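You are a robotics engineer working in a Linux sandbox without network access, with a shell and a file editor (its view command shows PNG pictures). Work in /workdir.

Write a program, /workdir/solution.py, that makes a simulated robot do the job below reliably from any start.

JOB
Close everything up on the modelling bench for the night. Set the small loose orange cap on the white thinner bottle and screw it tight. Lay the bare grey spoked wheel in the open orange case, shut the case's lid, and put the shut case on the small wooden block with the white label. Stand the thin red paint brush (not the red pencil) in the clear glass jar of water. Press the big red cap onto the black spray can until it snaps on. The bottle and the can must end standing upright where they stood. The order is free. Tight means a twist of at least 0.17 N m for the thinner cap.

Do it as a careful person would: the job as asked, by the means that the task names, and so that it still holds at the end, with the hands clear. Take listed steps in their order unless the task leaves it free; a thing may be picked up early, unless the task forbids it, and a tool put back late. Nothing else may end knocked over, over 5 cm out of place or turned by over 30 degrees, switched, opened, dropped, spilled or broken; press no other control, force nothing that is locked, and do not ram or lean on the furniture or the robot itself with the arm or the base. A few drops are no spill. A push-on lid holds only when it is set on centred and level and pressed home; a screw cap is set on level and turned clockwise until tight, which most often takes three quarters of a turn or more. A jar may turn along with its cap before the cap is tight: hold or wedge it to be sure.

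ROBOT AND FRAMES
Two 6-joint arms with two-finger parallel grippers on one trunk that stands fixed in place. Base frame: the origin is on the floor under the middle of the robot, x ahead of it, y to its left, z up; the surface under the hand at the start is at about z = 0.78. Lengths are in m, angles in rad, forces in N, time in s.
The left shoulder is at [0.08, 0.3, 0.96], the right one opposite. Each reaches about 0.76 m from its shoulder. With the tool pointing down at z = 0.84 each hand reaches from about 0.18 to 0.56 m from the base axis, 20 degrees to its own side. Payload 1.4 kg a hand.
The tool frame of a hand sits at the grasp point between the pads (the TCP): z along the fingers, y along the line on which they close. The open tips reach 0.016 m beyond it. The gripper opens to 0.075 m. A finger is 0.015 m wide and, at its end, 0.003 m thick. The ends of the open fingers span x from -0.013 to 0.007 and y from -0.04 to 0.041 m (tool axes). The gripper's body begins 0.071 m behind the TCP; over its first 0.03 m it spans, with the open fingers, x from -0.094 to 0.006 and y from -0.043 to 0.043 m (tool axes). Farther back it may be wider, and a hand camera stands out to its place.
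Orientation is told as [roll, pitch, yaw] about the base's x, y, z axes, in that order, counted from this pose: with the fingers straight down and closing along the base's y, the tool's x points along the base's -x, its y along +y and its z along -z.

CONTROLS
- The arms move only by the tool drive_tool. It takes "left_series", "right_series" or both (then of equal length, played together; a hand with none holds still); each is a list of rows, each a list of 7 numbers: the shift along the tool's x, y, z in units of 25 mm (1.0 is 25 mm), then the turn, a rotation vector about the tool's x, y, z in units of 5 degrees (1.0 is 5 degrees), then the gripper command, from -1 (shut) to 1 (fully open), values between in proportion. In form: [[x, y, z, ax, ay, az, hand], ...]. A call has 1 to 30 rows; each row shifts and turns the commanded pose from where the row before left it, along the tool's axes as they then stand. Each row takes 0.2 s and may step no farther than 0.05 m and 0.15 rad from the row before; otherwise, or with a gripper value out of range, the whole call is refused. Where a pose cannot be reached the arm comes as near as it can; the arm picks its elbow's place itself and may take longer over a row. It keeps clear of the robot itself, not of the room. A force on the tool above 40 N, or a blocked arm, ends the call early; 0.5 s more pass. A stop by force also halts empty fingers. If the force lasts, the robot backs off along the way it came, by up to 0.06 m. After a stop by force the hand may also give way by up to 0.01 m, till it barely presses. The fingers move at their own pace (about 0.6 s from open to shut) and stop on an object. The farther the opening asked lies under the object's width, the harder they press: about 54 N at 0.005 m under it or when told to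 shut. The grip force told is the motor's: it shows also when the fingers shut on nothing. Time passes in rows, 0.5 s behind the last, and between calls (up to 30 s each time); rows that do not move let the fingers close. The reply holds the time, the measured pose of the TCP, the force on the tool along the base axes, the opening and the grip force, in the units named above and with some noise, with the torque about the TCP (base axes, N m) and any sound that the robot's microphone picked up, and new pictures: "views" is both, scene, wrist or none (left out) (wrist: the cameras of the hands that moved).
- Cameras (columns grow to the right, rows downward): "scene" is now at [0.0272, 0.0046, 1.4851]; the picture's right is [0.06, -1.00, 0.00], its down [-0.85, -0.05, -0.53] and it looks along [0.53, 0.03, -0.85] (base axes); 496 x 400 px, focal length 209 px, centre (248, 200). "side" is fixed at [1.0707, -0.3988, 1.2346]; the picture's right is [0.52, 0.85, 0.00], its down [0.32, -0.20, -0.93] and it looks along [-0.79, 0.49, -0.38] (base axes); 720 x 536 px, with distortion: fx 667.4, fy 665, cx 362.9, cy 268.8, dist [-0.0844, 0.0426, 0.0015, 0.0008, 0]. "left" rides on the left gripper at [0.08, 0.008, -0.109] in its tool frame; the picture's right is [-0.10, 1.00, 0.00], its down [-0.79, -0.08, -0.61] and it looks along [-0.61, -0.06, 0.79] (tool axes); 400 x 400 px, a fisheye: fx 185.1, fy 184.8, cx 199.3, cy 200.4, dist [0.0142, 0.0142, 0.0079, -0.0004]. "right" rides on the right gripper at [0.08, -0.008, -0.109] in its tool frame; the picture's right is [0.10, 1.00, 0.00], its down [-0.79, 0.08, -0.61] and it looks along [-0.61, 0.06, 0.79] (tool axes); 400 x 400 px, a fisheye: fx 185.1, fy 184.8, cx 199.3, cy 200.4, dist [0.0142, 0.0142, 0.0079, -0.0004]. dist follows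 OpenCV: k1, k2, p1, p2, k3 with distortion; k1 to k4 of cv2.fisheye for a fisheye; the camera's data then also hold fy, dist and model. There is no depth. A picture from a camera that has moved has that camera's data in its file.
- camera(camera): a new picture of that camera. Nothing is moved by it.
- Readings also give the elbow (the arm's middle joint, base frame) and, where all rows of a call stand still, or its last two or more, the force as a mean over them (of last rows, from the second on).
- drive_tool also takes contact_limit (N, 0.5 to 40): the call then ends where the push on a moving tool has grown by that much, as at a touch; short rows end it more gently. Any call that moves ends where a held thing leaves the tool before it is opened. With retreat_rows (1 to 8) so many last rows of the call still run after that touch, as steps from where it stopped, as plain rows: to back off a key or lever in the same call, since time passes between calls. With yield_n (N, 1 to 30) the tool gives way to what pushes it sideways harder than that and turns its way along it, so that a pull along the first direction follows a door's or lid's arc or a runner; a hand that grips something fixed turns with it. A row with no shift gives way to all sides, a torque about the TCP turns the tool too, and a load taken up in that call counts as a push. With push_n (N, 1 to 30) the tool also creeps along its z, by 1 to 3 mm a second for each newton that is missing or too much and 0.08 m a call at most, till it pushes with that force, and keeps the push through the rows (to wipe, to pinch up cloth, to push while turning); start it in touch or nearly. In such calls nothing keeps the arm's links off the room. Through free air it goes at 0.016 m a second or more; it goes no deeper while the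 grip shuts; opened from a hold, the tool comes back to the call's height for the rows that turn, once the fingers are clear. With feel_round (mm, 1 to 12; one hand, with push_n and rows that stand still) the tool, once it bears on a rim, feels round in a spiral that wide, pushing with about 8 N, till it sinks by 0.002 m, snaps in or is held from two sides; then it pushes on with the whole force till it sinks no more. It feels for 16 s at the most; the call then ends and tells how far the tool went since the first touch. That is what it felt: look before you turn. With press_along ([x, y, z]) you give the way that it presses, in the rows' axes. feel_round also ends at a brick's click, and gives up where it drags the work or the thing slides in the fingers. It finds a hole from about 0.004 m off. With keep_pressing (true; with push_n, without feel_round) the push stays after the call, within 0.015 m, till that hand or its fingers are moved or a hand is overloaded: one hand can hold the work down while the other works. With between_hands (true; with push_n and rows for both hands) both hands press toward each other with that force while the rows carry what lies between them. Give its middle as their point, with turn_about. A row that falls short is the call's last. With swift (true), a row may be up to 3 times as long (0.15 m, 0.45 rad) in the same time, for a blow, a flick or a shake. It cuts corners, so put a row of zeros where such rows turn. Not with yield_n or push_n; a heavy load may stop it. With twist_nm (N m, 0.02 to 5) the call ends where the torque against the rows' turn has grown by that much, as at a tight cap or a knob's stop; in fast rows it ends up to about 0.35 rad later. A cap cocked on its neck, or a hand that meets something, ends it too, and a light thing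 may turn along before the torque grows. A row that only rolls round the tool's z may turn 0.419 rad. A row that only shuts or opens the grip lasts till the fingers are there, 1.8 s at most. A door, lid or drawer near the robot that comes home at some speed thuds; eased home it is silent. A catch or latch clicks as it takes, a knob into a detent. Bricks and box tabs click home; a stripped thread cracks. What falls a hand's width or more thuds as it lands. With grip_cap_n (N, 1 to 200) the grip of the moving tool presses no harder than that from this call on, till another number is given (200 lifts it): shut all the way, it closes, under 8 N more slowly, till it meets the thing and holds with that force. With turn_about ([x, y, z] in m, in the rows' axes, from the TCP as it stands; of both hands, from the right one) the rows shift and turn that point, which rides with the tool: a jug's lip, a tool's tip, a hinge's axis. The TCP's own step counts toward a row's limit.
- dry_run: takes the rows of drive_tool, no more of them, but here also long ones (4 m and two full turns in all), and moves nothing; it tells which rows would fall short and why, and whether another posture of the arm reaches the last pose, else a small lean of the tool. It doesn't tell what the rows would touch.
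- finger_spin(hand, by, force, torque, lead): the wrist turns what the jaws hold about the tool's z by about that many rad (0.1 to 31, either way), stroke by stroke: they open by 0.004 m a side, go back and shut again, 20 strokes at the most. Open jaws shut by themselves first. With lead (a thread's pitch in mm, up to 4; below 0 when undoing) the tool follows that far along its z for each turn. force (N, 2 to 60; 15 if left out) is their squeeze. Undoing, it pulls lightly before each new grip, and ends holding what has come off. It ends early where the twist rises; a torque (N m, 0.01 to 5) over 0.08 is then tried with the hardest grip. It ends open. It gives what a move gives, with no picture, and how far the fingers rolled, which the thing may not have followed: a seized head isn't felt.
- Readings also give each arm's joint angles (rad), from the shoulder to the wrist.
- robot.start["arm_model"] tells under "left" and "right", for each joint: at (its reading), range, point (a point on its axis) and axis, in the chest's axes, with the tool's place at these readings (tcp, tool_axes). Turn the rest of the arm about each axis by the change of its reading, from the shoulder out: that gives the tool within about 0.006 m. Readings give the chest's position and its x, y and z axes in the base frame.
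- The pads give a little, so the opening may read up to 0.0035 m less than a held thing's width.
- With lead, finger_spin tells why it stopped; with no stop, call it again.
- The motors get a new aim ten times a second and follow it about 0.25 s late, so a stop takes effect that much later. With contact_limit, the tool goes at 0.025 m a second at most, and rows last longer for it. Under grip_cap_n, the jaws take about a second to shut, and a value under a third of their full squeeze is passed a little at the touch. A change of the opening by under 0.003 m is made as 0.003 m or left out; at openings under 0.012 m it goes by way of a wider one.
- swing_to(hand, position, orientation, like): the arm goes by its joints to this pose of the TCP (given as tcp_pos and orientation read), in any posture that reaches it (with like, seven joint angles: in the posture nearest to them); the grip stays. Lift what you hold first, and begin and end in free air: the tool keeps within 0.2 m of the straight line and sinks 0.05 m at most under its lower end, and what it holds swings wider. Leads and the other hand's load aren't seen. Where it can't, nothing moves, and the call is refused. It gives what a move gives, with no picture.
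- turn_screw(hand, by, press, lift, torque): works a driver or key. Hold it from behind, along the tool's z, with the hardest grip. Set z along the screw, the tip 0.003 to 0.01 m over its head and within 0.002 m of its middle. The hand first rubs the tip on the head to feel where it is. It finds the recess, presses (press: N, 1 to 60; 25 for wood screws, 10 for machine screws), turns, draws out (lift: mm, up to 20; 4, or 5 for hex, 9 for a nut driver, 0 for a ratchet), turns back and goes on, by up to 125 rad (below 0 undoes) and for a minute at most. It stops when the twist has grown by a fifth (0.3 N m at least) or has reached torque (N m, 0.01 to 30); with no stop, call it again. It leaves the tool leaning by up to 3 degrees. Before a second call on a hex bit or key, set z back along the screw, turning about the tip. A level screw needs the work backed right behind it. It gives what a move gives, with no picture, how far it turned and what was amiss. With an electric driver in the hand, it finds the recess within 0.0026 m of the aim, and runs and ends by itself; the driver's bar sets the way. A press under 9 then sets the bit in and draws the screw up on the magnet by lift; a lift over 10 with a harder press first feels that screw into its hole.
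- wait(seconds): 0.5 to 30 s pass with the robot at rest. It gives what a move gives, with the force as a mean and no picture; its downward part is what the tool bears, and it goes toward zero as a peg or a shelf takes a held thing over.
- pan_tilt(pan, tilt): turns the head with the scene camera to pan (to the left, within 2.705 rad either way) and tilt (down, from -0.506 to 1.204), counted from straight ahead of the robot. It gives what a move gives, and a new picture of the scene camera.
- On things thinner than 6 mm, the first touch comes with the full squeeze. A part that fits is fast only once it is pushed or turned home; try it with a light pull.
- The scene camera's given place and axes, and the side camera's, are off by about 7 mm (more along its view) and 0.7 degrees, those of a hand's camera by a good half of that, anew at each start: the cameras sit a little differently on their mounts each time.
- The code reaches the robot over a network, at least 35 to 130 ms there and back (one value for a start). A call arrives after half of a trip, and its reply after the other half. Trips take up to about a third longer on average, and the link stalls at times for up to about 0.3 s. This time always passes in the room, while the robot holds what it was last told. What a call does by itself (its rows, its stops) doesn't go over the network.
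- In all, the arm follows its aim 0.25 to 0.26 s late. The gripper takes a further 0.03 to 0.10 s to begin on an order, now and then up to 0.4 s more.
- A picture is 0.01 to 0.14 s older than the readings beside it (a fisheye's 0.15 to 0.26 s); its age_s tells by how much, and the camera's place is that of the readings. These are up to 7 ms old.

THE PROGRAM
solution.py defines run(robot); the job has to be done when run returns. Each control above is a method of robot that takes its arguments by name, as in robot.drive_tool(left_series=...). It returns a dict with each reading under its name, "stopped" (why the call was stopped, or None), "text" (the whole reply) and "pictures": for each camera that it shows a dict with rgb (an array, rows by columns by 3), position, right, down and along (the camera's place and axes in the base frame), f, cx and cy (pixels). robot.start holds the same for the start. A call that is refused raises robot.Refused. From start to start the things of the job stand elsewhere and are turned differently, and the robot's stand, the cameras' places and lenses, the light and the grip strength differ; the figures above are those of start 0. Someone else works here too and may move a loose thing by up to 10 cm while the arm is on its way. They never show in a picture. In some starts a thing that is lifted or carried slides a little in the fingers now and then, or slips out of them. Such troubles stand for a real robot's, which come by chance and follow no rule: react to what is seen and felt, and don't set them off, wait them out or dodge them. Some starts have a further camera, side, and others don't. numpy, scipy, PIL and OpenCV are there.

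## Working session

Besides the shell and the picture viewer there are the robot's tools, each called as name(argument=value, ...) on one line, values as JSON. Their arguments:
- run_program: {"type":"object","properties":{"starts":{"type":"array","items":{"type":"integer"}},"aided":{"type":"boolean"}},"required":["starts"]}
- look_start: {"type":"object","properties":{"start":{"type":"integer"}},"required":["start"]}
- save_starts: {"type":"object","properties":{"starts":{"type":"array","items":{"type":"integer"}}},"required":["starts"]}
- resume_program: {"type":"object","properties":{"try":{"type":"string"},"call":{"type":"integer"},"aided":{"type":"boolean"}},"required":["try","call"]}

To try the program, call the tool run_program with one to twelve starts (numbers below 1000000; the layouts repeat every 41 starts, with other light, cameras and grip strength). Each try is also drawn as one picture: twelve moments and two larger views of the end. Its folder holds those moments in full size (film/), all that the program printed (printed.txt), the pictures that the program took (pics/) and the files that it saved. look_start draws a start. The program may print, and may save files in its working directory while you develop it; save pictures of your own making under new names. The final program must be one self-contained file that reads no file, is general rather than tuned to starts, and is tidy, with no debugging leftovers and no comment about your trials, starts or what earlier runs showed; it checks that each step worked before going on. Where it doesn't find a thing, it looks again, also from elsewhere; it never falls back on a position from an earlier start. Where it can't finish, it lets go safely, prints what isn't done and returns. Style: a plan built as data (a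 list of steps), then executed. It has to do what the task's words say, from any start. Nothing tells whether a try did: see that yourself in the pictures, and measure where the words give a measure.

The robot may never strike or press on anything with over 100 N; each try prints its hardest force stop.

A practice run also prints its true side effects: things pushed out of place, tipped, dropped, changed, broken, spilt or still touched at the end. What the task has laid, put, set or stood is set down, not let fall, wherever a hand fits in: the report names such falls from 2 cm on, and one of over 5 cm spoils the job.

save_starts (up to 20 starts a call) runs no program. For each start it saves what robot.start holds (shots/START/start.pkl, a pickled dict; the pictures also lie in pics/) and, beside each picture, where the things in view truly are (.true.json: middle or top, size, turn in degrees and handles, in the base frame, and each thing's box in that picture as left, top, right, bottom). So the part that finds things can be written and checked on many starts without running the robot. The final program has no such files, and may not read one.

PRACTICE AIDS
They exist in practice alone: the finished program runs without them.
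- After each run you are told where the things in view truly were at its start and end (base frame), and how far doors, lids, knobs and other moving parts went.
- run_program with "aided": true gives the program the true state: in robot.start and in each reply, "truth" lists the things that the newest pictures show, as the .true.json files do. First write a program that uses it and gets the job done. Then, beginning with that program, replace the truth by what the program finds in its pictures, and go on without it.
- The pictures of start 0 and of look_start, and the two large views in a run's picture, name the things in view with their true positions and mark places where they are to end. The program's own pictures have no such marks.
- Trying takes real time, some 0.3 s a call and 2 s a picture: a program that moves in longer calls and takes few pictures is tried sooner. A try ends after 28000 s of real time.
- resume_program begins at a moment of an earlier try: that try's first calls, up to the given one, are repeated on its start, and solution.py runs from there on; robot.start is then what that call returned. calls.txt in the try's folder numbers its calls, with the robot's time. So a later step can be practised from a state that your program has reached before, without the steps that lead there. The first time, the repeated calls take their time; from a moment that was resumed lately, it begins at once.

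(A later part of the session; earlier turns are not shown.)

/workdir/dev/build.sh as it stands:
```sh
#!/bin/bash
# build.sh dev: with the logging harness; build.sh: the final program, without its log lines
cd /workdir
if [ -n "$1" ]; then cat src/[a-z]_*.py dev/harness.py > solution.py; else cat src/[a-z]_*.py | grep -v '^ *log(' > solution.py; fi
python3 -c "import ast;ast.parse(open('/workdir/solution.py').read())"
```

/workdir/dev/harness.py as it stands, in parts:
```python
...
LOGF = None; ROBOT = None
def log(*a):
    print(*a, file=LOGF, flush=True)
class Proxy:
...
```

```bash
cd /workdir; cat src/e_jobs.py
```

```text
# ---------------------------------------------------------------- choosing grasps and ways

AROUND = np.radians(np.arange(0, 360, 10))
HOVER = 0.05


def grasp(point, tilt, depth, yaw=0.0):
    """A tool pose in a thing's frame that pinches it at a point, so far beyond the TCP."""
    return frame(point, pointing(yaw, np.radians(tilt))) @ frame([0.003, 0, -depth])


def turned(T, angles):
    """A pose turned about its own z."""
    return T @ frame(np.zeros(3), spin(2, angles))


def column(poses, height):
    """Poses with the vertical way down to them."""
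    return np.array([shifted(poses, UP * height * s) for s in (0, 0.2, 0.5, 1)])


def best_way(rig, hand, ways, width, ignore=(), cost=0.0, limit=np.inf, load=None):
    """The cost and the number of the way (second axis) that a hand follows with the most ease and room."""
    q = hand.joints_for(ways)
    slack = hand.arm.slack(q).min(0)
    strain = 4 * np.maximum(0.25 - slack, 0) + 0.2 * np.abs(q[0, :, 4]) + 0.1 * np.abs(q[0, :, 5])
    for posture in hand.shunned:
        strain += 3 * np.exp(-((q - posture) ** 2).sum(-1) / 0.3 ** 2).max(0)
    cost = cost + np.where(slack > 0.04, strain, np.inf)
    best, number = limit, None
    for part in np.array_split(np.argsort(cost), len(cost) // 8 + 1):
        part = part[cost[part] < best]
        if not len(part):
            break
        room = rig.clearances(hand, q[:, part], width, load, ignore, floor=BENCH - 0.03).min((0, 2))
        total = cost[part] + np.where(room > 0.003, 2 * (np.maximum(0.025 - room, 0) / 0.02) ** 2, np.inf)
        if total.min() < best:
            best, number = total.min(), part[np.argmin(total)]
    return (np.inf, None) if number is None else (best, number)


class Carry:
    """How a thing may be carried: grasps with their costs, and a function that gives the thing's ways into its target."""

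    def __init__(self, thing, grasps, opening, ways, target=None, costs=0.0, force=200, width=None):
        self.thing, self.grasps, self.opening, self.force, self.width = thing, grasps, opening, force, width or thing.width
        self.ways, self.target, self.costs = ways, target, costs

    def choose(self, rig):
        """Settle on a hand, a grasp and a way. A round thing's frame is turned to suit the grasp."""
        thing, best = self.thing, (np.inf,)
        starts = turned(thing.T, AROUND if thing.round else [0.0])
        for hand in rig.hands:
            for G, cost in self.grasps:
                total, start = best_way(rig, hand, column(starts @ G, HOVER), self.opening, (thing,), cost, best[0])
                if start is not None:
                    total, way = self.best_goal(rig, hand, G, total, best[0])
                    if way is not None:
                        best = total, hand, G, starts[start], way
        if len(best) == 1:
            raise NoWay("no way to carry the " + thing.name)
        _, self.hand, self.G, thing.T, self.way = best
        log('plan', thing.name, '%.2f' % best[0], self.hand.side, 'q', np.degrees(self.hand.joints_for(thing.T @ self.G)).round(), np.degrees(self.hand.joints_for(self.goal() @ self.G)).round())

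    def best_goal(self, rig, hand, G, cost=0.0, limit=np.inf):
        load = apply(inverse(G), self.thing.points[::5])
        return best_way(rig, hand, self.ways() @ G, self.width + 0.008, (self.thing, self.target), cost + self.costs, limit, load)

    def goal(self, stage=0):
        return self.ways()[stage, self.way]

    def tool(self, T):
        """The tool's pose that puts the held thing at T."""
        return T @ inverse(self.hand.hold)

    def pick(self, rig):
        """Take the thing from where it lies, and lift it."""
        thing = self.thing
        for _ in range(4):
            self.choose(rig)
            hand, G, expected = self.hand, self.G, thing.T
            rig.park(rig.other(hand))
            hand.opening = self.opening
            rig.travel(hand, shifted(thing.T @ G, UP * HOVER))
            rig.look(hand, thing)
            if near(expected, thing.T):
                break
        else:
            raise Trouble("the %s does not keep its place" % thing.name)
        tips = (G @ [-0.003, 0, 0.016, 1])[2]
        above = thing.points[:, 2].max() - tips + 0.012
        rig.line_up(hand, lambda: shifted(thing.T @ G, UP * above), [thing])
        if tips < 0.002:
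            # A flat thing is caught only with the fingertips on the bench.
            rig.slide(hand, shifted(thing.T @ G, -0.004 * UP), 0.004, rest=1)
        else:
            rig.line_up(hand, lambda: thing.T @ G, [thing], 0.003)
        rig.grip(hand, 0, self.force)
        if abs(hand.width - self.width) > 0.005:
            raise Trouble("the %s is not between the fingers" % thing.name)
        hand.take(thing, inverse(G)[1, 3])
        thing.base = None
        rig.slide(hand, shifted(hand.pose, UP * 0.015), 0.005)
        rig.look(hand, thing)
        rig.slide(hand, shifted(hand.pose, UP * (HOVER - 0.015)))

    def bring(self, rig):
        """Carry the thing to the beginning of its way into the target, wherever that now is."""
        for _ in range(4):
            _, self.way = self.best_goal(rig, self.hand, inverse(self.hand.hold))
            if self.way is None:
                raise Trouble("no way on with the " + self.thing.name)
            expected = self.goal(-1)
            rig.travel(self.hand, self.tool(expected))
            rig.look(self.hand, *filter(None, (self.thing, self.target)))
            if near(expected, self.goal(-1)):
                return
        raise Trouble("the %s does not keep its place" % self.target.name)

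    def set_down(self, rig):
        """Lower the thing until it rests at its goal."""
        rig.slide(self.hand, self.tool(shifted(self.goal(), -0.002 * UP)), 0.004, rest=1)
        return self.thing.place[2] - self.goal()[2, 3] < 0.004


def release(rig, hand, opening, rise):
    rig.grip(hand, opening)
    hand.load = None
    rig.slide(hand, shifted(hand.pose, UP * rise), 0.008)


def spots_around(place):
    """Poses on the open part of the bench about a place, and what their distance from it costs."""
    middle = np.r_[np.clip(place[0], 0.3, 0.5), place[1], BENCH]
    spots = [middle + [x, y, 0] for x in (-0.12, -0.06, 0, 0.06) for y in (-0.12, -0.06, 0, 0.06, 0.12) if 0.26 < middle[0] + x < 0.51]
    poses = turned(frame(spots)[:, None], AROUND[::2]).reshape(-1, 4, 4)
    return poses, 4 * np.linalg.norm(poses[:, :3, 3] - place, axis=1)


def inspect(rig, point, *things, hands=None):
    """Look at things from a viewpoint of their own, with a point of them well ahead of the fingers."""
    poses = np.array([grasp(point, tilt, depth, yaw) for depth in (0.13, 0.17) for tilt in (10, 25, 40, 55) for yaw in AROUND[::2]])
    targets = point + 0.02 * np.vstack([np.eye(3), -np.eye(3)])
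    shapes = [(thing.looks, thing.T) for thing in rig.things.values() if thing.T is not None and thing not in things
              and all(thing is not hand.load for hand in rig.hands)]
    costs = np.array([6 * hidden(eye, targets, shapes).mean() for eye in apply(poses, CAMERA_BALLS[:1, :3])[:, 0]])
    costs += 0.5 * (1 + poses[:, 2, 2])
    plans = [(*best_way(rig, hand, poses[None], hand.width, cost=costs, load=hand.load and apply(hand.hold, hand.load.points[::5])), hand)
             for hand in hands or rig.hands]
    _, k, hand = min(plans, key=lambda plan: plan[0])
    if k is None:
        raise NoWay("no viewpoint for the " + things[0].name)
    rig.park(rig.other(hand))
    rig.travel(hand, poses[k])
    check(rig.look(hand, *things), "the %s does not show" % things[0].name)
    return hand


def lay_anew(rig, thing, grasps, opening, cost_of_yaw):
    """Take a thing by a thin part and lay it on a free spot of the bench nearby, turned so that it is easier to work with."""
    poses, costs = spots_around(thing.place)
    costs = costs + cost_of_yaw(np.arctan2(poses[:, 1, 0], poses[:, 0, 0]))
    carry = Carry(thing, grasps, opening, lambda: column(poses, 0.03), costs=costs, width=0.002)
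    carry.pick(rig)
    carry.bring(rig)
    carry.set_down(rig)
    release(rig, carry.hand, opening, HOVER)
    rig.look(carry.hand, thing)


# ---------------------------------------------------------------- the thinner

RIM = 0.116
HOLD = grasp((0, 0, 0.067), 70, 0.012)                # the left hand on the bottle
STROKE = np.radians(22)
TIGHT = 0.40                                          # as the motors tell it, whose friction may be 0.15 N m of that


def hooking(x, z, lean):
    """The cap over the bottle's rim: shifted, and leaning about the inner edge at its back."""
    return frame([x - 0.011, 0, z], spin(1, -np.radians(lean))) @ frame([0.011, 0, 0])


def set_thinner_cap(rig):
    """The cap fits closely, so it is hooked over the rim aslant and then rolled level."""
    cap, bottle = rig.things["orange cap"], rig.things["bottle"]
    marks = np.array([hooking(0, -0.011, 0), hooking(0, 0.03, 0), hooking(-0.005, -0.002, 25), hooking(-0.005, 0.03, 25)])

    def rims():
        return turned(frame(bottle.place + UP * RIM), AROUND)

    def at(x, z, lean):
        return carry.tool(rims()[carry.way] @ hooking(x, z, lean))

    def seated():
        offset = cap.place - bottle.place
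        return offset[2] < RIM - 0.0045 and np.linalg.norm(offset[:2]) < 0.006

    carry = Carry(cap, [(grasp((0, 0, 0.009), tilt, 0.010), tilt / 40) for tilt in (0, 10, 20, 30)], 0.05,
                  lambda: rims() @ marks[:, None], bottle)
    carry.pick(rig)
    carry.bring(rig)
    hand = carry.hand
    for _ in range(5):
        rig.line_up(hand, lambda: at(-0.005, 0.006, 25), [cap, bottle])
        rig.line_up(hand, lambda: at(-0.005, -0.002, 25), [cap, bottle])
        way = [at(x, -0.0025, 25) for x in np.linspace(-0.005, 0.004, 5)[1:]]
        way += [at(0.004, -0.003, lean) for lean in np.linspace(25, 0, 11)[1:]]
        way += [at(x, z, 0) for x, z in ((0.003, -0.005), (0.002, -0.007), (0, -0.009), (0, -0.010))]
        rig.drive({hand: hand.joints_for(np.array(way))}, rest=2)
        rig.look(hand, cap, bottle)
        if seated():
            release(rig, hand, 0.045, 0.03)
            cap.base = bottle
            rig.look(hand, bottle, cap)
            return check(seated(), "the cap did not stay on the bottle")
        rig.slide(hand, at(0, 0.012, 0), 0.004)
    raise Trouble("the cap does not go over the bottle's rim")


def way_to_cap(lean):
    """Poses by which the right hand comes to the cap, leaning away from the left hand."""
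    G = grasp((0, 0, 0.116), -lean, 0.010)
    return np.array([shifted(grasp((0, 0, 0.116), 12 - lean, 0.010), [0.04, 0, 0.045]), shifted(G, [0.004, 0, 0.022]), G])


def plan_hold(rig):
    """The left hand's heading to the bottle, how far it moves it for the right hand to reach the cap, and that hand's way."""
    cap, bottle = rig.things["orange cap"], rig.things["bottle"]
    holder, hand = rig.hands
    shifts = [np.zeros(3)] + [[d * np.cos(a), d * np.sin(a), 0.014] for d in (0.03, 0.06, 0.09, 0.12) for a in np.radians([130, 160, 190, 220])]
    stands = turned(frame(bottle.place), AROUND)
    load, leans = apply(inverse(HOLD), bottle.points[::5]), (9, 13, 17, 21, 25)
    best = (np.inf,)
    for shift in np.array(shifts):
        works = shifted(stands, shift)
        _, middles, radii = holder.balls(holder.joints_for(works @ HOLD) - holder.zero)
        costs = []
        for lean in leans:
            way = way_to_cap(lean)
            q = hand.joints_for(np.array([works @ G for G in way] + [turned(works, a) @ way[-1] for a in (STROKE, -STROKE)]))
            slack = hand.arm.slack(q).min(0)
            # The robot keeps the right camera off the left wrist, and goes by its readings in that.
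            camera = apply(hand.arm.forward(q), CAMERA_BALLS[:1, :3]) + holder.base
            room = (np.linalg.norm(camera - middles, axis=-1) - radii).min((0, 2)) - CAMERA_BALLS[0, 3]
            cost = 3 * np.maximum(0.15 - slack, 0) + 100 * np.maximum(0.044 + 0.008 * len(hand.shunned) - room, 0) + lean / 100
            costs.append(np.where(slack > 0.03, cost, np.inf))
        cost = np.min(costs, 0) + 10 * np.linalg.norm(shift) + 0.5 * shift.any()
        ways = [stands @ HOLD @ frame([0, 0, -back]) for back in (0, 0.03, 0.06)]
        ways += [shifted(stands @ HOLD, shift * [s, s, 1]) for s in (0.5, 1)]
        total, k = best_way(rig, holder, np.array(ways), OPEN, (bottle, cap), cost, best[0], load)
        if k is not None:
            best = total, AROUND[k], shift, way_to_cap(leans[np.argmin(costs, 0)[k]])
    check(len(best) > 1, "no way to hold the bottle")
    log('screw plan %.2f' % best[0], np.degrees(best[1]).round(), best[2], 'lean', np.degrees(np.arcsin(best[3][2, 0, 2])).round())
    return best[1:]


def screw_thinner_cap(rig):
    """The left hand holds the bottle while the right hand turns the cap, stroke by stroke."""
    cap, bottle = rig.things["orange cap"], rig.things["bottle"]
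    holder, hand = rig.hands

    def held(back=0.0):
        return turned(frame(bottle.place * [1, 1, 0] + UP * BENCH), heading) @ HOLD @ frame([0, 0, -back])

    def axis(angle=0.0):
        return turned(frame(cap.place - UP * 0.107), heading + angle)

    def angle():
        R = (inverse(axis()) @ hand.pose @ inverse(way[-1]))[:3, :3]
        return np.arctan2(R[1, 0], R[0, 0])

    def turn_to(end, step, **options):
        angles = np.linspace(angle(), end, int(abs(end - angle()) / step) + 2)[1:]
        return rig.drive({hand: hand.joints_for(axis(angles) @ way[-1])}, **options)

    def twist():
        """The twist on the cap, as a mean of what both hands bear."""
        readings = []
        for _ in range(3):
            rig.stay(hand, 1)
            readings.append(hand.torque[2] - holder.torque[2])
        log('   twist', np.array(readings) / 2, hand.torque[2], holder.torque[2])
        return np.mean(readings) / 2

    def stroke():
        """One turn of the cap. Tells whether it is tight."""
        turn_to(STROKE, 0.11)
        rig.settle(hand, axis(STROKE) @ way[-1], 0.002)
        rig.grip(hand, 0)
        check(abs(hand.width - cap.width) < 0.004, "the cap is not between the fingers")
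        turn_to(-STROKE, 0.07, twist_nm=0.3)
        for aim in np.arange(angle(), -STROKE, -0.04)[1:]:
            rig.drive({hand: hand.joints_for(axis([aim]) @ way[-1])}, rest=2)
            if twist() > TIGHT:
                return True
        return False

    for _ in range(3):
        heading, shift, way = plan_hold(rig)
        expected = held()
        holder.opening = OPEN
        rig.travel(holder, shifted(held(0.06), UP * 0.03))
        rig.look(holder, bottle, cap)
        if near(expected, held()):
            break
    rig.line_up(holder, lambda: held(0.035), [bottle, cap], 0.003)
    rig.line_up(holder, held, [bottle, cap], 0.003)
    rig.grip(holder, 0, 35)
    check(abs(holder.width - bottle.width) < 0.004, "the bottle is not between the fingers")
    home = holder.pose
    try:
        if shift.any():
            rig.slide(holder, shifted(home, shift * UP), 0.004)
            rig.slide(holder, shifted(home, shift), 0.008)
            rig.settle(holder, shifted(home, shift), 0.002)
            bottle.T, cap.T = (holder.pose @ inverse(home) @ thing.T for thing in (bottle, cap))
        rig.look(holder, bottle, cap)
        hand.opening = 0.04
        rig.travel(hand, axis() @ way[0])
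        rig.look(hand, cap, bottle)
        for G in way[1:]:
            rig.line_up(hand, lambda: axis() @ G, [cap, bottle])
        for count in range(24):
            tight = stroke()
            if tight:
                turn_to(angle() + 0.02, 0.07)
                break
            rig.grip(hand, 0.036)
    finally:
        if gap(hand.pose, axis() @ way[-1])[0] < 0.035:
            rig.grip(hand, 0.04)
            turn_to(0, 0.11)
            for G in way[1::-1]:
                rig.slide(hand, axis() @ G)
        rig.park(hand)
        if shift.any():
            rig.slide(holder, shifted(home, shift * UP), 0.008)
            rig.slide(holder, home, 0.004)
        rig.settle(holder, home)
        bottle.T, cap.T = (shifted(thing.T, -shift) for thing in (bottle, cap))
        rig.grip(holder, OPEN)
        rig.slide(holder, shifted(home @ frame([0, 0, -0.06]), UP * 0.01), 0.008)
    rig.look(holder, bottle, cap)
    check(tight, "the cap does not get tight")


# ---------------------------------------------------------------- the wheel and its case

def lay_wheel(rig):
    wheel, case = rig.things["wheel"], rig.things["case"]
    askew = np.radians(np.tile(np.arange(-20, 21, 5), 2))
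    angles = askew + np.repeat([np.pi / 2, -np.pi / 2], 9)
    carry = Carry(wheel, [(grasp((0, 0, 0.0065), tilt, 0.011), abs(tilt) / 100) for tilt in range(-10, 45, 5)], OPEN,
                  lambda: column(turned(shifted(case.T, UP * 0.002), angles), 0.045), case, 10 * askew ** 2)
    try:
        carry.choose(rig)
    except NoWay:
        walls = [(grasp((0, -0.031, 0.016), tilt, 0.008, yaw), tilt / 100) for tilt in (0, 15, 30, 45) for yaw in (0, np.pi)]
        lay_anew(rig, case, walls, 0.025, lambda yaw: 2 * (1 + np.sin(yaw)))
    carry.pick(rig)
    carry.bring(rig)
    for _ in range(4):
        rig.line_up(carry.hand, lambda: carry.tool(shifted(carry.goal(), UP * 0.03)), [wheel, case], 0.0015)
        if carry.set_down(rig):
            release(rig, carry.hand, wheel.width + 0.008, 0.045)
            wheel.base = case
            rig.look(carry.hand, case, wheel)
            return check(np.abs(wheel.place - case.place).max() < 0.016 and wheel.place[2] < case.place[2] + 0.008, "the wheel does not lie flat in the case")
    raise Trouble("the wheel does not go into the case")


def shut_case(rig):
    """The shut fingertips push the lid over and ease it down."""
    case, lid, wheel = rig.things["case"], rig.things["lid"], rig.things["wheel"]
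    arc = [lid_frame(a) @ [0, -0.056, 0.0035, 1] for a in np.radians([*range(100, 12, -6), 12, 9, 6, 4, 2, 0, -2])]
    points = frame(np.array([arc[0] + [0, 0.024, 0.05, 0], arc[0] + [0, 0.024, 0, 0], *arc])[:, :3])
    tools = np.array([grasp((0, 0, 0), tilt, 0.016, yaw) for tilt in (0, 15, 30) for yaw in AROUND])
    best = (np.inf,)
    for hand in rig.hands:
        ways = case.T @ points[:, None] @ tools
        room = rig.clearances(hand, hand.joints_for(ways[1]), 0.0).min(1)
        cost = np.where(room > 0.006, 40 * np.maximum(0.016 - room, 0), np.inf)
        total, k = best_way(rig, hand, ways[[0, 1, 6, 12, -1]], 0.0, (case, lid, wheel), cost, best[0])
        if k is not None:
            best = total, hand, tools[k]
    check(len(best) > 1, "no way to the case's lid")
    _, hand, G = best
    log('lid plan', best[0], hand.side, np.degrees(hand.joints_for(case.T @ G)).round(), 'heading', np.degrees(np.arctan2(-G[1, 0], -G[0, 0])))
    rig.park(rig.other(hand))
    hand.opening, expected = 0.0, case.T
    rig.travel(hand, case.T @ points[0] @ G)
    rig.look(hand, case)
    check(near(expected, case.T), "the case has been moved")
    rig.slide(hand, case.T @ points[1] @ G, 0.008)
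    rig.drive({hand: hand.paced(hand.joints_for(case.T @ points[2:] @ G), 0.012)})
    T, tip = case.T @ points[-2] @ G, np.array([-0.003, 0, 0.016])
    rig.press(hand, T, tip, 0, 9)
    left_open = hand.pose[2, 3] - T[2, 3]
    log('   lid gap', left_open * 1e3)
    rig.press(hand, T, tip, 9, 0)
    rig.slide(hand, shifted(T, UP * 0.06))
    check(left_open < 0.009, "the lid does not shut")
    lid.shut()
    wheel.T = None
    rig.look(hand, case)


def put_case(rig):
    case, block = rig.things["case"], rig.things["block"]
    # The tab at the middle of the lid keeps the fingers toward the case's ends.
    grasps = [(grasp((x, 0, 0.012), tilt, 0.009, yaw), tilt / 100) for x in (-0.028, 0.028) for yaw in (0, np.pi) for tilt in (0, 10, 20, 30, 45)]
    carry = Carry(case, grasps, OPEN, lambda: column(turned(shifted(block.T, UP * 0.018), AROUND), 0.035), block,
                  np.abs(np.sin(2 * AROUND)) + 0.2 * np.abs(np.cos(AROUND)))
    carry.pick(rig)
    carry.bring(rig)
    carry.set_down(rig)
    release(rig, carry.hand, OPEN, HOVER)
    case.base = block
    rig.look(carry.hand, case, block)
    check(np.linalg.norm(case.place - block.place - 0.018 * UP) < 0.02, "the case is not on the block")


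# ---------------------------------------------------------------- the spray can

def cap_can(rig):
    cap, can = rig.things["red cap"], rig.things["can"]
    carry = Carry(cap, [(grasp((0, 0, 0.033), tilt, 0.008), abs(tilt - 35) / 60) for tilt in (15, 25, 35, 45, 55)], OPEN,
                  lambda: column(turned(frame(can.place + UP * 0.148), AROUND), 0.05), can, force=20)
    carry.pick(rig)
    carry.bring(rig)
    hand = carry.hand
    for _ in range(3):
        rig.heard = ""
        for height in (0.037, 0.02):
            rig.line_up(hand, lambda: carry.tool(shifted(carry.goal(), UP * height)), [cap, can])
        carry.set_down(rig)
        T, middle, force = carry.tool(carry.goal()), apply(hand.hold, np.array([[0, 0, 0.03]]))[0], 0
        while "snap" not in rig.heard and force < 22:
            rig.press(hand, T, middle, force, force + 4)
            force += 4
        rig.press(hand, T, middle, force, 0)
        if "snap" in rig.heard:
            release(rig, hand, OPEN, 0.045)
            cap.base = can
            rig.look(hand, cap, can)
            return check(np.linalg.norm(cap.place - can.place - 0.148 * UP) < 0.008, "the red cap is not on the can")
    raise Trouble("the red cap does not snap on")


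# ---------------------------------------------------------------- the brush

def stand_brush(rig):
    brush, jar = rig.things["brush"], rig.things["jar"]
    leans = np.radians([0, 10, 20, 28])
    stands = [frame([-0.04 * np.tan(lean), 0, 0.006], spin(2, np.pi) @ spin(1, np.pi / 2 - lean)) @ frame([-0.085, 0, -0.0025]) for lean in leans]

    def ways():
        """The brush with its bristles on the jar's floor, leaning toward any heading, and drawn out from there."""
        poses = (turned(frame(jar.place), AROUND)[:, None] @ stands).reshape(-1, 4, 4)
        return np.array([poses @ frame([-out, 0, 0]) for out in (0, 0.05, 0.105)])

    grasps = [(grasp((x, 0, 0.004), tilt, 0.013, np.pi), abs(tilt) / 40 + 5 * abs(x + 0.045))
              for x in (-0.07, -0.05, -0.03) for tilt in (-28, -14, 0, 14, 28)]
    carry = Carry(brush, grasps, 0.03, ways, jar, np.tile(np.abs(leans - 0.33), len(AROUND)))
    try:
        carry.choose(rig)
    except NoWay:
        middles = [(grasp((0, 0, 0.004), tilt, 0.013, yaw), tilt / 40) for tilt in (0, 14, 28) for yaw in (0, np.pi)]
        lay_anew(rig, brush, middles, 0.03, lambda yaw: 2 * (1 + np.cos(yaw)))
    carry.pick(rig)
    hand = inspect(rig, jar.place + UP * 0.03, jar, hands=[carry.hand])
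    carry.bring(rig)
    rig.line_up(hand, lambda: carry.tool(carry.goal(-1)), [brush], 0.004)
    rig.slide(hand, carry.tool(carry.goal()), 0.008, rest=1)
    rig.grip(hand, 0.03)
    hand.load, brush.base = None, jar
    rig.grip(hand, OPEN)
    rig.slide(hand, shifted(hand.pose @ frame([0, 0, -0.05]), UP * 0.06))
    see_brush_standing(rig)


def see_brush_standing(rig):
    """The brush leans on the jar's rim, toward some heading."""
    brush, jar = rig.things["brush"], rig.things["jar"]
    view = rig.wrist_view(inspect(rig, jar.place + UP * 0.07, jar))
    leaning = frame([-0.024, 0, 0.006], spin(2, np.pi) @ spin(1, np.radians(61))) @ frame([-0.085, 0, -0.0025])
    freedom = np.diag([0.005, 0.005, 0.003, 0.06, 0.06, 0.1])
    fits = [Fit(brush.looks[:1], T, freedom, [view], rig.blockers(brush)) for T in turned(frame(jar.place), AROUND) @ leaning]
    fit = max(fits, key=lambda fit: fit.support * min(fit.length / 60, 1))
    log('   standing brush %.2f %d' % (fit.support, fit.length))
    check(fit.support > 0.45, "the brush does not stand in the jar")
    brush.T = fit.T
```

```bash
cd /workdir; sed -i 's/^def log(\*a):/def log(*a, **k):/; s/print(\*a, file=LOGF, flush=True)/print(*a, file=LOGF, flush=True, **k)/' dev/harness.py; dev/build.sh dev; cat dev/show.sh
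```

```text
#!/bin/bash
# show.sh run-dir pattern : compact log from the first match on
grep -A2000 -m1 "$2" /workdir/runs/$1/log.txt | sed -E "s/\{'(twist_nm|grip_cap_n|contact_limit)': [0-9.]+\}//; s/\['(left|right)'\]//; s/orange //; s/ +/ /g" | tr '\n' '\r' | sed -E 's/\r== turned\r TRUTH/ =>/g; s/\r TRUTH/ =>/g' | tr '\r' '\n' | cut -c1-${4:-230} | head -${3:-80}
```

run_program(starts=[0,15], aided=true)

```text
start 0: the program ran to its end; ended at 1383 s after 672 calls; force stops 0; side effects: none; picture: runs/023_start0/film.png
truly, at the start (base frame, m): thinner bottle middle [0.43, -0.235, 0.838], turned -108.0 degrees; grey spoked wheel middle [0.316, -0.145, 0.787], turned 50.0 degrees; parts case top [0.351, -0.018, 0.782], turned 118.0 degrees; parts case lid middle [0.314, -0.037, 0.839], turned to 100.0 degrees (shut 0.0, open 115.0); orange parts case middle [0.351, -0.018, 0.792], turned 118.0 degrees; wooden display base middle [0.512, -0.01, 0.789], turned 168.0 degrees; red paint brush middle [0.327, 0.291, 0.783], turned 131.0 degrees; rinsing jar middle [0.679, 0.144, 0.822], turned -11.0 degrees; spray can middle [0.538, 0.139, 0.869], turned 18.0 degrees; thinner cap middle [0.51, -0.22, 0.787], turned -90.0 degrees; lid middle [0.55, 0.26, 0.806], turned -90.0 degrees; timer dial middle [0.625, -0.335, 0.828], turned to 0.0 degrees (shut 0.0, open 355.0); kitchen timer middle [0.625, -0.335, 0.797], turned -90.0 degrees; steel parts dish middle [0.645, -0.455, 0.801], turned -90.0 degrees; black computer mouse middle [0.68, -0.219, 0.801], turned -87.0 degrees; left mouse button middle [0.703, -0.2, 0.81], turned to -0.0 degrees (shut 0.0, open 2.0)
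truly, at the end (base frame, m): thinner bottle middle [0.43, -0.232, 0.838], turned -108.0 degrees; grey spoked wheel middle [0.514, -0.008, 0.805], turned 178.0 degrees; parts case top [0.513, -0.009, 0.798], turned 168.0 degrees; parts case lid middle [0.514, -0.008, 0.822], turned to -0.0 degrees (shut 0.0, open 115.0); orange parts case middle [0.513, -0.009, 0.808], turned 168.0 degrees; wooden display base middle [0.512, -0.01, 0.789], turned 168.0 degrees; red paint brush middle [0.692, 0.128, 0.857], turned 133.0 degrees; rinsing jar middle [0.679, 0.144, 0.822], turned -11.0 degrees; spray can middle [0.538, 0.139, 0.869], turned 18.0 degrees; instruction sheet middle [0.41, -0.62, 0.78], its own corners [[0.317, -0.775, 0.78], [0.524, -0.76, 0.78], [0.503, -0.465, 0.78], [0.296, -0.48, 0.781]], 100% lying open; thinner cap middle [0.43, -0.232, 0.895], turned -61.0 degrees; tweezer leg middle [0.587, -0.659, 0.784], turned to -0.0 degrees (shut 0.0, open 6.0); wooden stirrer middle [0.607, 0.605, 0.781], turned -88.0 degrees
truly, parts that move: parts case lid turns from 0 (shut) to 115 (open) degrees: 100 at the start, -0 to 100 on the way, -0 at the end; timer dial turns from 0 (shut) to 355 (open) degrees: 0 at the start, 0 to 0 on the way, 0 at the end; left mouse button turns from 0 (shut) to 2 (open) degrees: -0 at the start, -0 to -0 on the way, -0 at the end; right mouse button turns from 0 (shut) to 2 (open) degrees: -0 at the start, -0 to -0 on the way, -0 at the end; tweezer leg turns from 0 (shut) to 6 (open) degrees: -0 at the start, -0 to -0 on the way, -0 at the end; scroll wheel turns from 0 (shut) to 360 (open) degrees: 0 at the start, 0 to 0 on the way, 0 at the end; lamp head turns from -25 (shut) to 45 (open) degrees: 0 at the start, 0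 to 0 on the way, 0 at the end; nipper handle turns from 0 (shut) to 18 (open) degrees: -0 at the start, -0 to -0 on the way, -0 at the end
screw the orange cap tight: the orange cap is not where it was
screw the orange cap tight: the orange cap is not where it was
press the red cap onto the can: the red cap is not on the can
press the red cap onto the can: the red cap is not to be seen
screw the orange cap tight: the orange cap is not where it was
screw the orange cap tight: the orange cap is not where it was
press the red cap onto the can: the red cap is not to be seen
press the red cap onto the can: the red cap is not to be seen
screw the orange cap tight: the orange cap is not where it was
press the red cap onto the can: the red cap is not to be seen
set the orange cap on the bottle: the orange cap is not where it was
set the orange cap on the bottle: the orange cap is not to be seen
set the orange cap on the bottle: the orange cap is not to be seen
set the orange cap on the bottle: the orange cap is not to be seen
set the orange cap on the bottle: the orange cap is not to be seen
Not done: set the orange cap on the bottle
Not done: screw the orange cap tight
Not done: press the red cap onto the can

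start 15: the program ran to its end; ended at 1417 s after 628 calls; force stops 0; side effects: none; picture: runs/023_start15/film.png
truly, at the start (base frame, m): thinner bottle middle [0.394, -0.104, 0.838], turned -180.0 degrees; grey spoked wheel middle [0.259, -0.25, 0.787], turned -101.0 degrees; parts case top [0.238, 0.108, 0.782], turned 57.0 degrees; parts case lid middle [0.203, 0.13, 0.839], turned to 100.0 degrees (shut 0.0, open 115.0); orange parts case middle [0.238, 0.108, 0.792], turned 57.0 degrees; wooden display base middle [0.407, 0.025, 0.789], turned -94.0 degrees; red paint brush middle [0.315, 0.298, 0.783], turned 71.0 degrees; rinsing jar middle [0.589, 0.072, 0.822], turned 32.0 degrees; spray can middle [0.377, 0.158, 0.869], turned -104.0 degrees; lid middle [0.45, 0.26, 0.806], turned -90.0 degrees; thinner cap middle [0.41, -0.22, 0.787], turned -90.0 degrees; timer dial middle [0.525, -0.335, 0.828], turned to 0.0 degrees (shut 0.0, open 355.0); kitchen timer middle [0.525, -0.335, 0.797], turned -90.0 degrees; black computer mouse middle [0.58, -0.219, 0.801], turned -87.0 degrees; right mouse button middle [0.606, -0.235, 0.81], turned to -0.0 degrees (shut 0.0, open 2.0); steel parts dish middle [0.545, -0.455, 0.801], turned -90.0 degrees
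truly, at the end (base frame, m): thinner bottle middle [0.403, -0.098, 0.838], turned -179.0 degrees; grey spoked wheel middle [0.237, 0.11, 0.789], turned 166.0 degrees; parts case top [0.239, 0.111, 0.782], turned 57.0 degrees; parts case lid middle [0.205, 0.133, 0.839], turned to 100.1 degrees (shut 0.0, open 115.0); orange parts case middle [0.239, 0.111, 0.792], turned 57.0 degrees; wooden display base middle [0.407, 0.025, 0.789], turned -94.0 degrees; red paint brush middle [0.593, 0.052, 0.856], turned 106.0 degrees; rinsing jar middle [0.589, 0.072, 0.822], turned 32.0 degrees; spray can middle [0.377, 0.158, 0.869], turned -104.0 degrees; instruction sheet middle [0.31, -0.62, 0.78], its own corners [[0.217, -0.775, 0.78], [0.424, -0.76, 0.78], [0.403, -0.465, 0.78], [0.196, -0.48, 0.781]], 100% lying open; tweezer leg middle [0.487, -0.659, 0.784], turned to -0.0 degrees (shut 0.0, open 6.0); wooden stirrer middle [0.507, 0.605, 0.781], turned -88.0 degrees; yellow paint brush middle [0.542, 0.591, 0.782], turned -96.0 degrees; pencil middle [0.55, -0.575, 0.784], turned -2.0 degrees; steel parts dish middle [0.545, -0.455, 0.801], turned -90.0 degrees; blue paint brush middle [0.581, 0.615, 0.783], turned -85.0 degrees
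truly, parts that move: parts case lid turns from 0 (shut) to 115 (open) degrees: 100 at the start, 100 to 100.1 on the way, 100.1 at the end; timer dial turns from 0 (shut) to 355 (open) degrees: 0 at the start, 0 to 0 on the way, 0 at the end; right mouse button turns from 0 (shut) to 2 (open) degrees: -0 at the start, -0 to -0 on the way, -0 at the end; left mouse button turns from 0 (shut) to 2 (open) degrees: -0 at the start, -0 to -0 on the way, -0 at the end; scroll wheel turns from 0 (shut) to 360 (open) degrees: 0 at the start, 0 to 0 on the way, 0 at the end; tweezer leg turns from 0 (shut) to 6 (open) degrees: -0 at the start, -0 to -0 on the way, -0 at the end; lamp head turns from -25 (shut) to 45 (open) degrees: 0 at the start, 0 to 0 on the way, 0 at the end
set the orange cap on the bottle: the bottle is not where it was
shut the case: no way to the case's lid
shut the case: no way to the case's lid
screw the orange cap tight: the bottle is not where it was
screw the orange cap tight: the bottle is not where it was
shut the case: no way to the case's lid
shut the case: no way to the case's lid
screw the orange cap tight: the orange cap is not where it was
screw the orange cap tight: the orange cap is not where it was
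shut the case: no way to the case's lid
screw the orange cap tight: the bottle is not where it was
set the orange cap on the bottle: the orange cap is not where it was
set the orange cap on the bottle: no way to carry the orange cap
set the orange cap on the bottle: no way to carry the orange cap
set the orange cap on the bottle: no way to carry the orange cap
Not done: set the orange cap on the bottle
Not done: shut the case
Not done: put the case on the block
Not done: screw the orange cap tight
```

```bash
cd /workdir; grep -v '^  #' runs/023_start0/log.txt | cut -c1-260 | head -90
```

```text
STOCK 19 views 26s|red cap e[-2 0 -2] |case e[-2 0 1] yaw-0 |can e[-3 1 -1] |orange cap e[-1 2 -1] |wheel e[-1 1 1] |bottle e[-1 2 -1] |block e[-2 1 -2] yaw180 |brush e[-2 -2 -1] yaw0 |jar e[-2 1 -3] 
===== set the orange cap on the bottle 
plan orange cap 0.44 right q [ 14.  58.  60.  63.  -0. -45.] [ 16.  27.  88.  66.  -0. -73.]
      =  orange cap e[-3  2  0] tilt0/0 sup 0.88/101 
      =  orange cap e[-3  2  0] tilt0/0 sup 0.86/113 
      =  orange cap e[-3  1  0] tilt0/0 sup 0.71/128 
      = held orange cap e[-3  1  0] tilt1/1 sup 0.71/47 0.71/47 
      = held orange cap e[-2  1 -2] tilt25/25 sup 0.90/47 0.91/46 
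      =  bottle e[-2  1 -3] tilt0/0 sup 0.59/250 0.59/250 
      = held orange cap e[-2  1 -2] tilt25/25 sup 0.92/47 0.92/46 
      =  bottle e[-2 -1 -3] tilt0/0 sup 0.55/235 0.55/245 
      = held orange cap e[-2  1 -2] tilt25/25 sup 0.91/47 0.91/47 
      =  bottle e[-2  0 -3] tilt0/0 sup 0.55/228 0.56/228 
      = held orange cap e[-2  2 -2] tilt25/25 sup 0.91/47 0.91/46 
      =  bottle e[-2  4 -2] tilt0/0 sup 0.55/208 0.55/211 
      = held orange cap e[-3  3 -2] tilt25/25 sup 0.92/47 0.92/46 
      =  bottle e[-3  2 -2] tilt0/0 sup 0.56/234 0.56/234 
      = held orange cap e[-2  0 -1] tilt0/0 sup 0.92/47 0.92/46 
      =  bottle e[-1  0  0] tilt0/0 sup 0.65/140 
      =  bottle e[-2 -1  0] tilt0/0 sup 0.67/146 
      =  orange cap e[-2 -1 -1] tilt0/0 sup 0.87/111 
===== lay the wheel in the case 
plan wheel 1.81 right q [ 23.  22. 122.  36.  -0.  75.] [42. 47. 80. 54. -0. 16.]
plan wheel 1.81 right q [ 23.  22. 122.  36.  -0.  75.] [42. 47. 80. 54. -0. 16.]
      =  wheel e[-2  4  0] tilt0/0 sup 0.97/158 
      =  wheel e[-2  4  0] tilt0/0 sup 0.95/177 
      = held wheel e[-1  3 -1] tilt2/1 sup 0.94/125 0.95/124 
      = held wheel e[-3  4  0] tilt2/2 sup 0.89/80 0.88/80 
      =  case e[-3  4  1] yaw-0 tilt0/0 sup 0.75/677 
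      = held wheel e[-4  4  0] tilt0/2 sup 0.96/54 0.96/54 
      =  case e[-3  5  1] yaw-0 tilt0/0 sup 0.76/663 
      =  case e[-3  5  1] yaw1 tilt0/0 sup 0.72/762 
      =  wheel e[-3  5  0] tilt0/0 sup 0.88/85 
===== shut the case 
lid plan 0.10643074312293417 right [ 47.  26. 121.   5.   9.  19.] heading -90.00000000000001
      =  case e[-1  6  1] yaw1 tilt0/0 sup 0.79/487 
   lid gap 2.1361285994037083
      =  case e[0 4 1] yaw-0 tilt0/0 sup 0.74/390 
===== put the case on the block 
plan case 0.52 left q [-43.  29. 110.  23.   7.  16.] [-36.  54.  62.  47.  -7. -25.]
      =  case e[-2 -3  1] yaw-0 tilt0/0 sup 0.76/318 moved 8
      =  case e[-2 -4  1] yaw-0 tilt0/0 sup 0.77/328 
      =  case e[-2 -4  1] yaw-0 tilt0/0 sup 0.83/252 
      = held case e[-2 -4  2] yaw-1 tilt1/1 sup 0.83/206 0.83/205 
      = held case e[1 0 1] yaw-0 tilt0/1 sup 0.85/205 0.85/204 
      =  block e[ 3 -1 -1] yaw-180 tilt0/0 sup 0.42/325 0.42/325 
      =  case e[ 1 -1  3] yaw0 tilt0/0 sup 0.76/333 
      =  block e[ 3 -1 -1] yaw-180 tilt0/0 sup 0.42/341 0.42/341 
===== screw the orange cap tight 
screw plan 0.21 290.0 [0. 0. 0.] lean -13.0
      =  bottle e[ 1 -4  3] tilt0/0 sup 0.53/262 0.53/262 
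      =  orange cap e[-1  1  1] tilt0/0 sup 0.88/66 
      =  bottle e[  0 -11   1] tilt0/0 sup 0.50/297 0.50/297 moved 7
      =  orange cap e[-1  1  1] tilt0/0 sup 0.75/80 
      =  bottle e[ 0 -9  1] tilt0/0 sup 0.48/303 0.47/303 
      =  orange cap e[-1  1  0] tilt0/0 sup 0.76/81 
      =  bottle e[ -17 -185   10] tilt0/0 sup 0.39/353 0.53/144 moved 177
      =  orange cap e[-1  0  0] tilt0/0 sup 0.44/68 
TROUBLE the orange cap is not where it was
STOCK 13 views 10s|red cap e[-1 0 -1] |case e[-3 1 2] yaw0 |can e[-3 1 -1] |orange cap e[ 16 187 -9] |wheel NONE|bottle e[0 2 1] |block e[-2 1 -1] yaw180 |brush e[-2 -2 0] yaw0 |jar e[-2 1 -2] 
===== screw the orange cap tight 
screw plan 0.21 290.0 [0. 0. 0.] lean -13.0
      =  bottle e[ 2 -5  2] tilt0/0 sup 0.48/288 0.48/287 moved 8
      =  orange cap e[ 16 187  -9] tilt0/0 sup 0.00/18 
      =  bottle e[151 -66   9] tilt0/0 sup 0.48/326 0.48/326 moved 161
      =  orange cap e[ 16 187  -9] tilt0/0 sup 0.00/0 
TROUBLE the orange cap is not where it was
STOCK 13 views 11s|red cap e[ 0 0 -2] |case e[-4 0 3] yaw0 |can e[-3 1 -1] |orange cap e[-135 255 -17] |wheel NONE|bottle e[0 2 1] |block e[-2 0 -1] yaw180 |brush e[-2 -2 0] yaw0 |jar e[-2 0 -2] 
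===== press the red cap onto the can 
plan red cap 0.03 left q [-3. 36. 99. 11.  4.  3.] [-18.  29.  76.  42.   2.  -1.]
      =  red cap e[-2 -1  0] tilt0/0 sup 0.97/253 
      =  red cap e[-2  0 -1] tilt0/0 sup 0.97/263 
      =  red cap e[-2  0 -1] tilt0/0 sup 0.95/212 
      = held red cap e[ 4  0 -3] tilt7/0 sup 0.89/187 0.89/185 moved 10
      = held red cap e[ 3 -2 -3] tilt1/8 sup 0.88/189 0.90/187 
      =  can e[ 6 -3 -6] tilt0/0 sup 0.59/188 0.59/188 moved 11
      = held red cap e[-1  0  1] tilt6/7 sup 0.95/202 0.95/202 moved 9
      =  can e[ 5 -3 -5] tilt0/0 sup 0.61/199 
      = held red cap e[-1  1  0] tilt0/1 sup 0.96/202 0.96/202 
      =  can e[ 7 -2 -5] tilt0/0 sup 0.58/240 0.58/240 
      = held red cap e[-1 -1  1] tilt0/0 sup 0.97/202 0.97/201 
      =  can e[ 6 -4 -6] tilt0/0 sup 0.61/231 
      = held red cap e[-1 -1  1] tilt0/0 sup 0.99/201 0.99/200 
      =  can e[ 6 -5 -2] tilt0/0 sup 0.60/232 0.60/231 
      = held red cap e[-2 -2  0] tilt1/0 sup 0.98/201 0.98/201 
      =  can e[ 6 -5 -2] tilt0/0 sup 0.60/232 
      =  red cap e[-2 -1  0] tilt0/0 sup 0.99/262 moved 7
      =  can e[ 7 -5 -1] tilt0/0 sup 0.62/155 
TROUBLE the red cap is not on the can
STOCK 12 views 9s|red cap NONE|case e[-4 0 3] yaw0 |can e[-2 0 5] |orange cap e[-136 256 -16] |wheel NONE|bottle e[0 2 1] |block e[-2 0 -1] yaw179 |brush e[-2 -2 -1] yaw0 |jar e[-2 1 -2] 
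```

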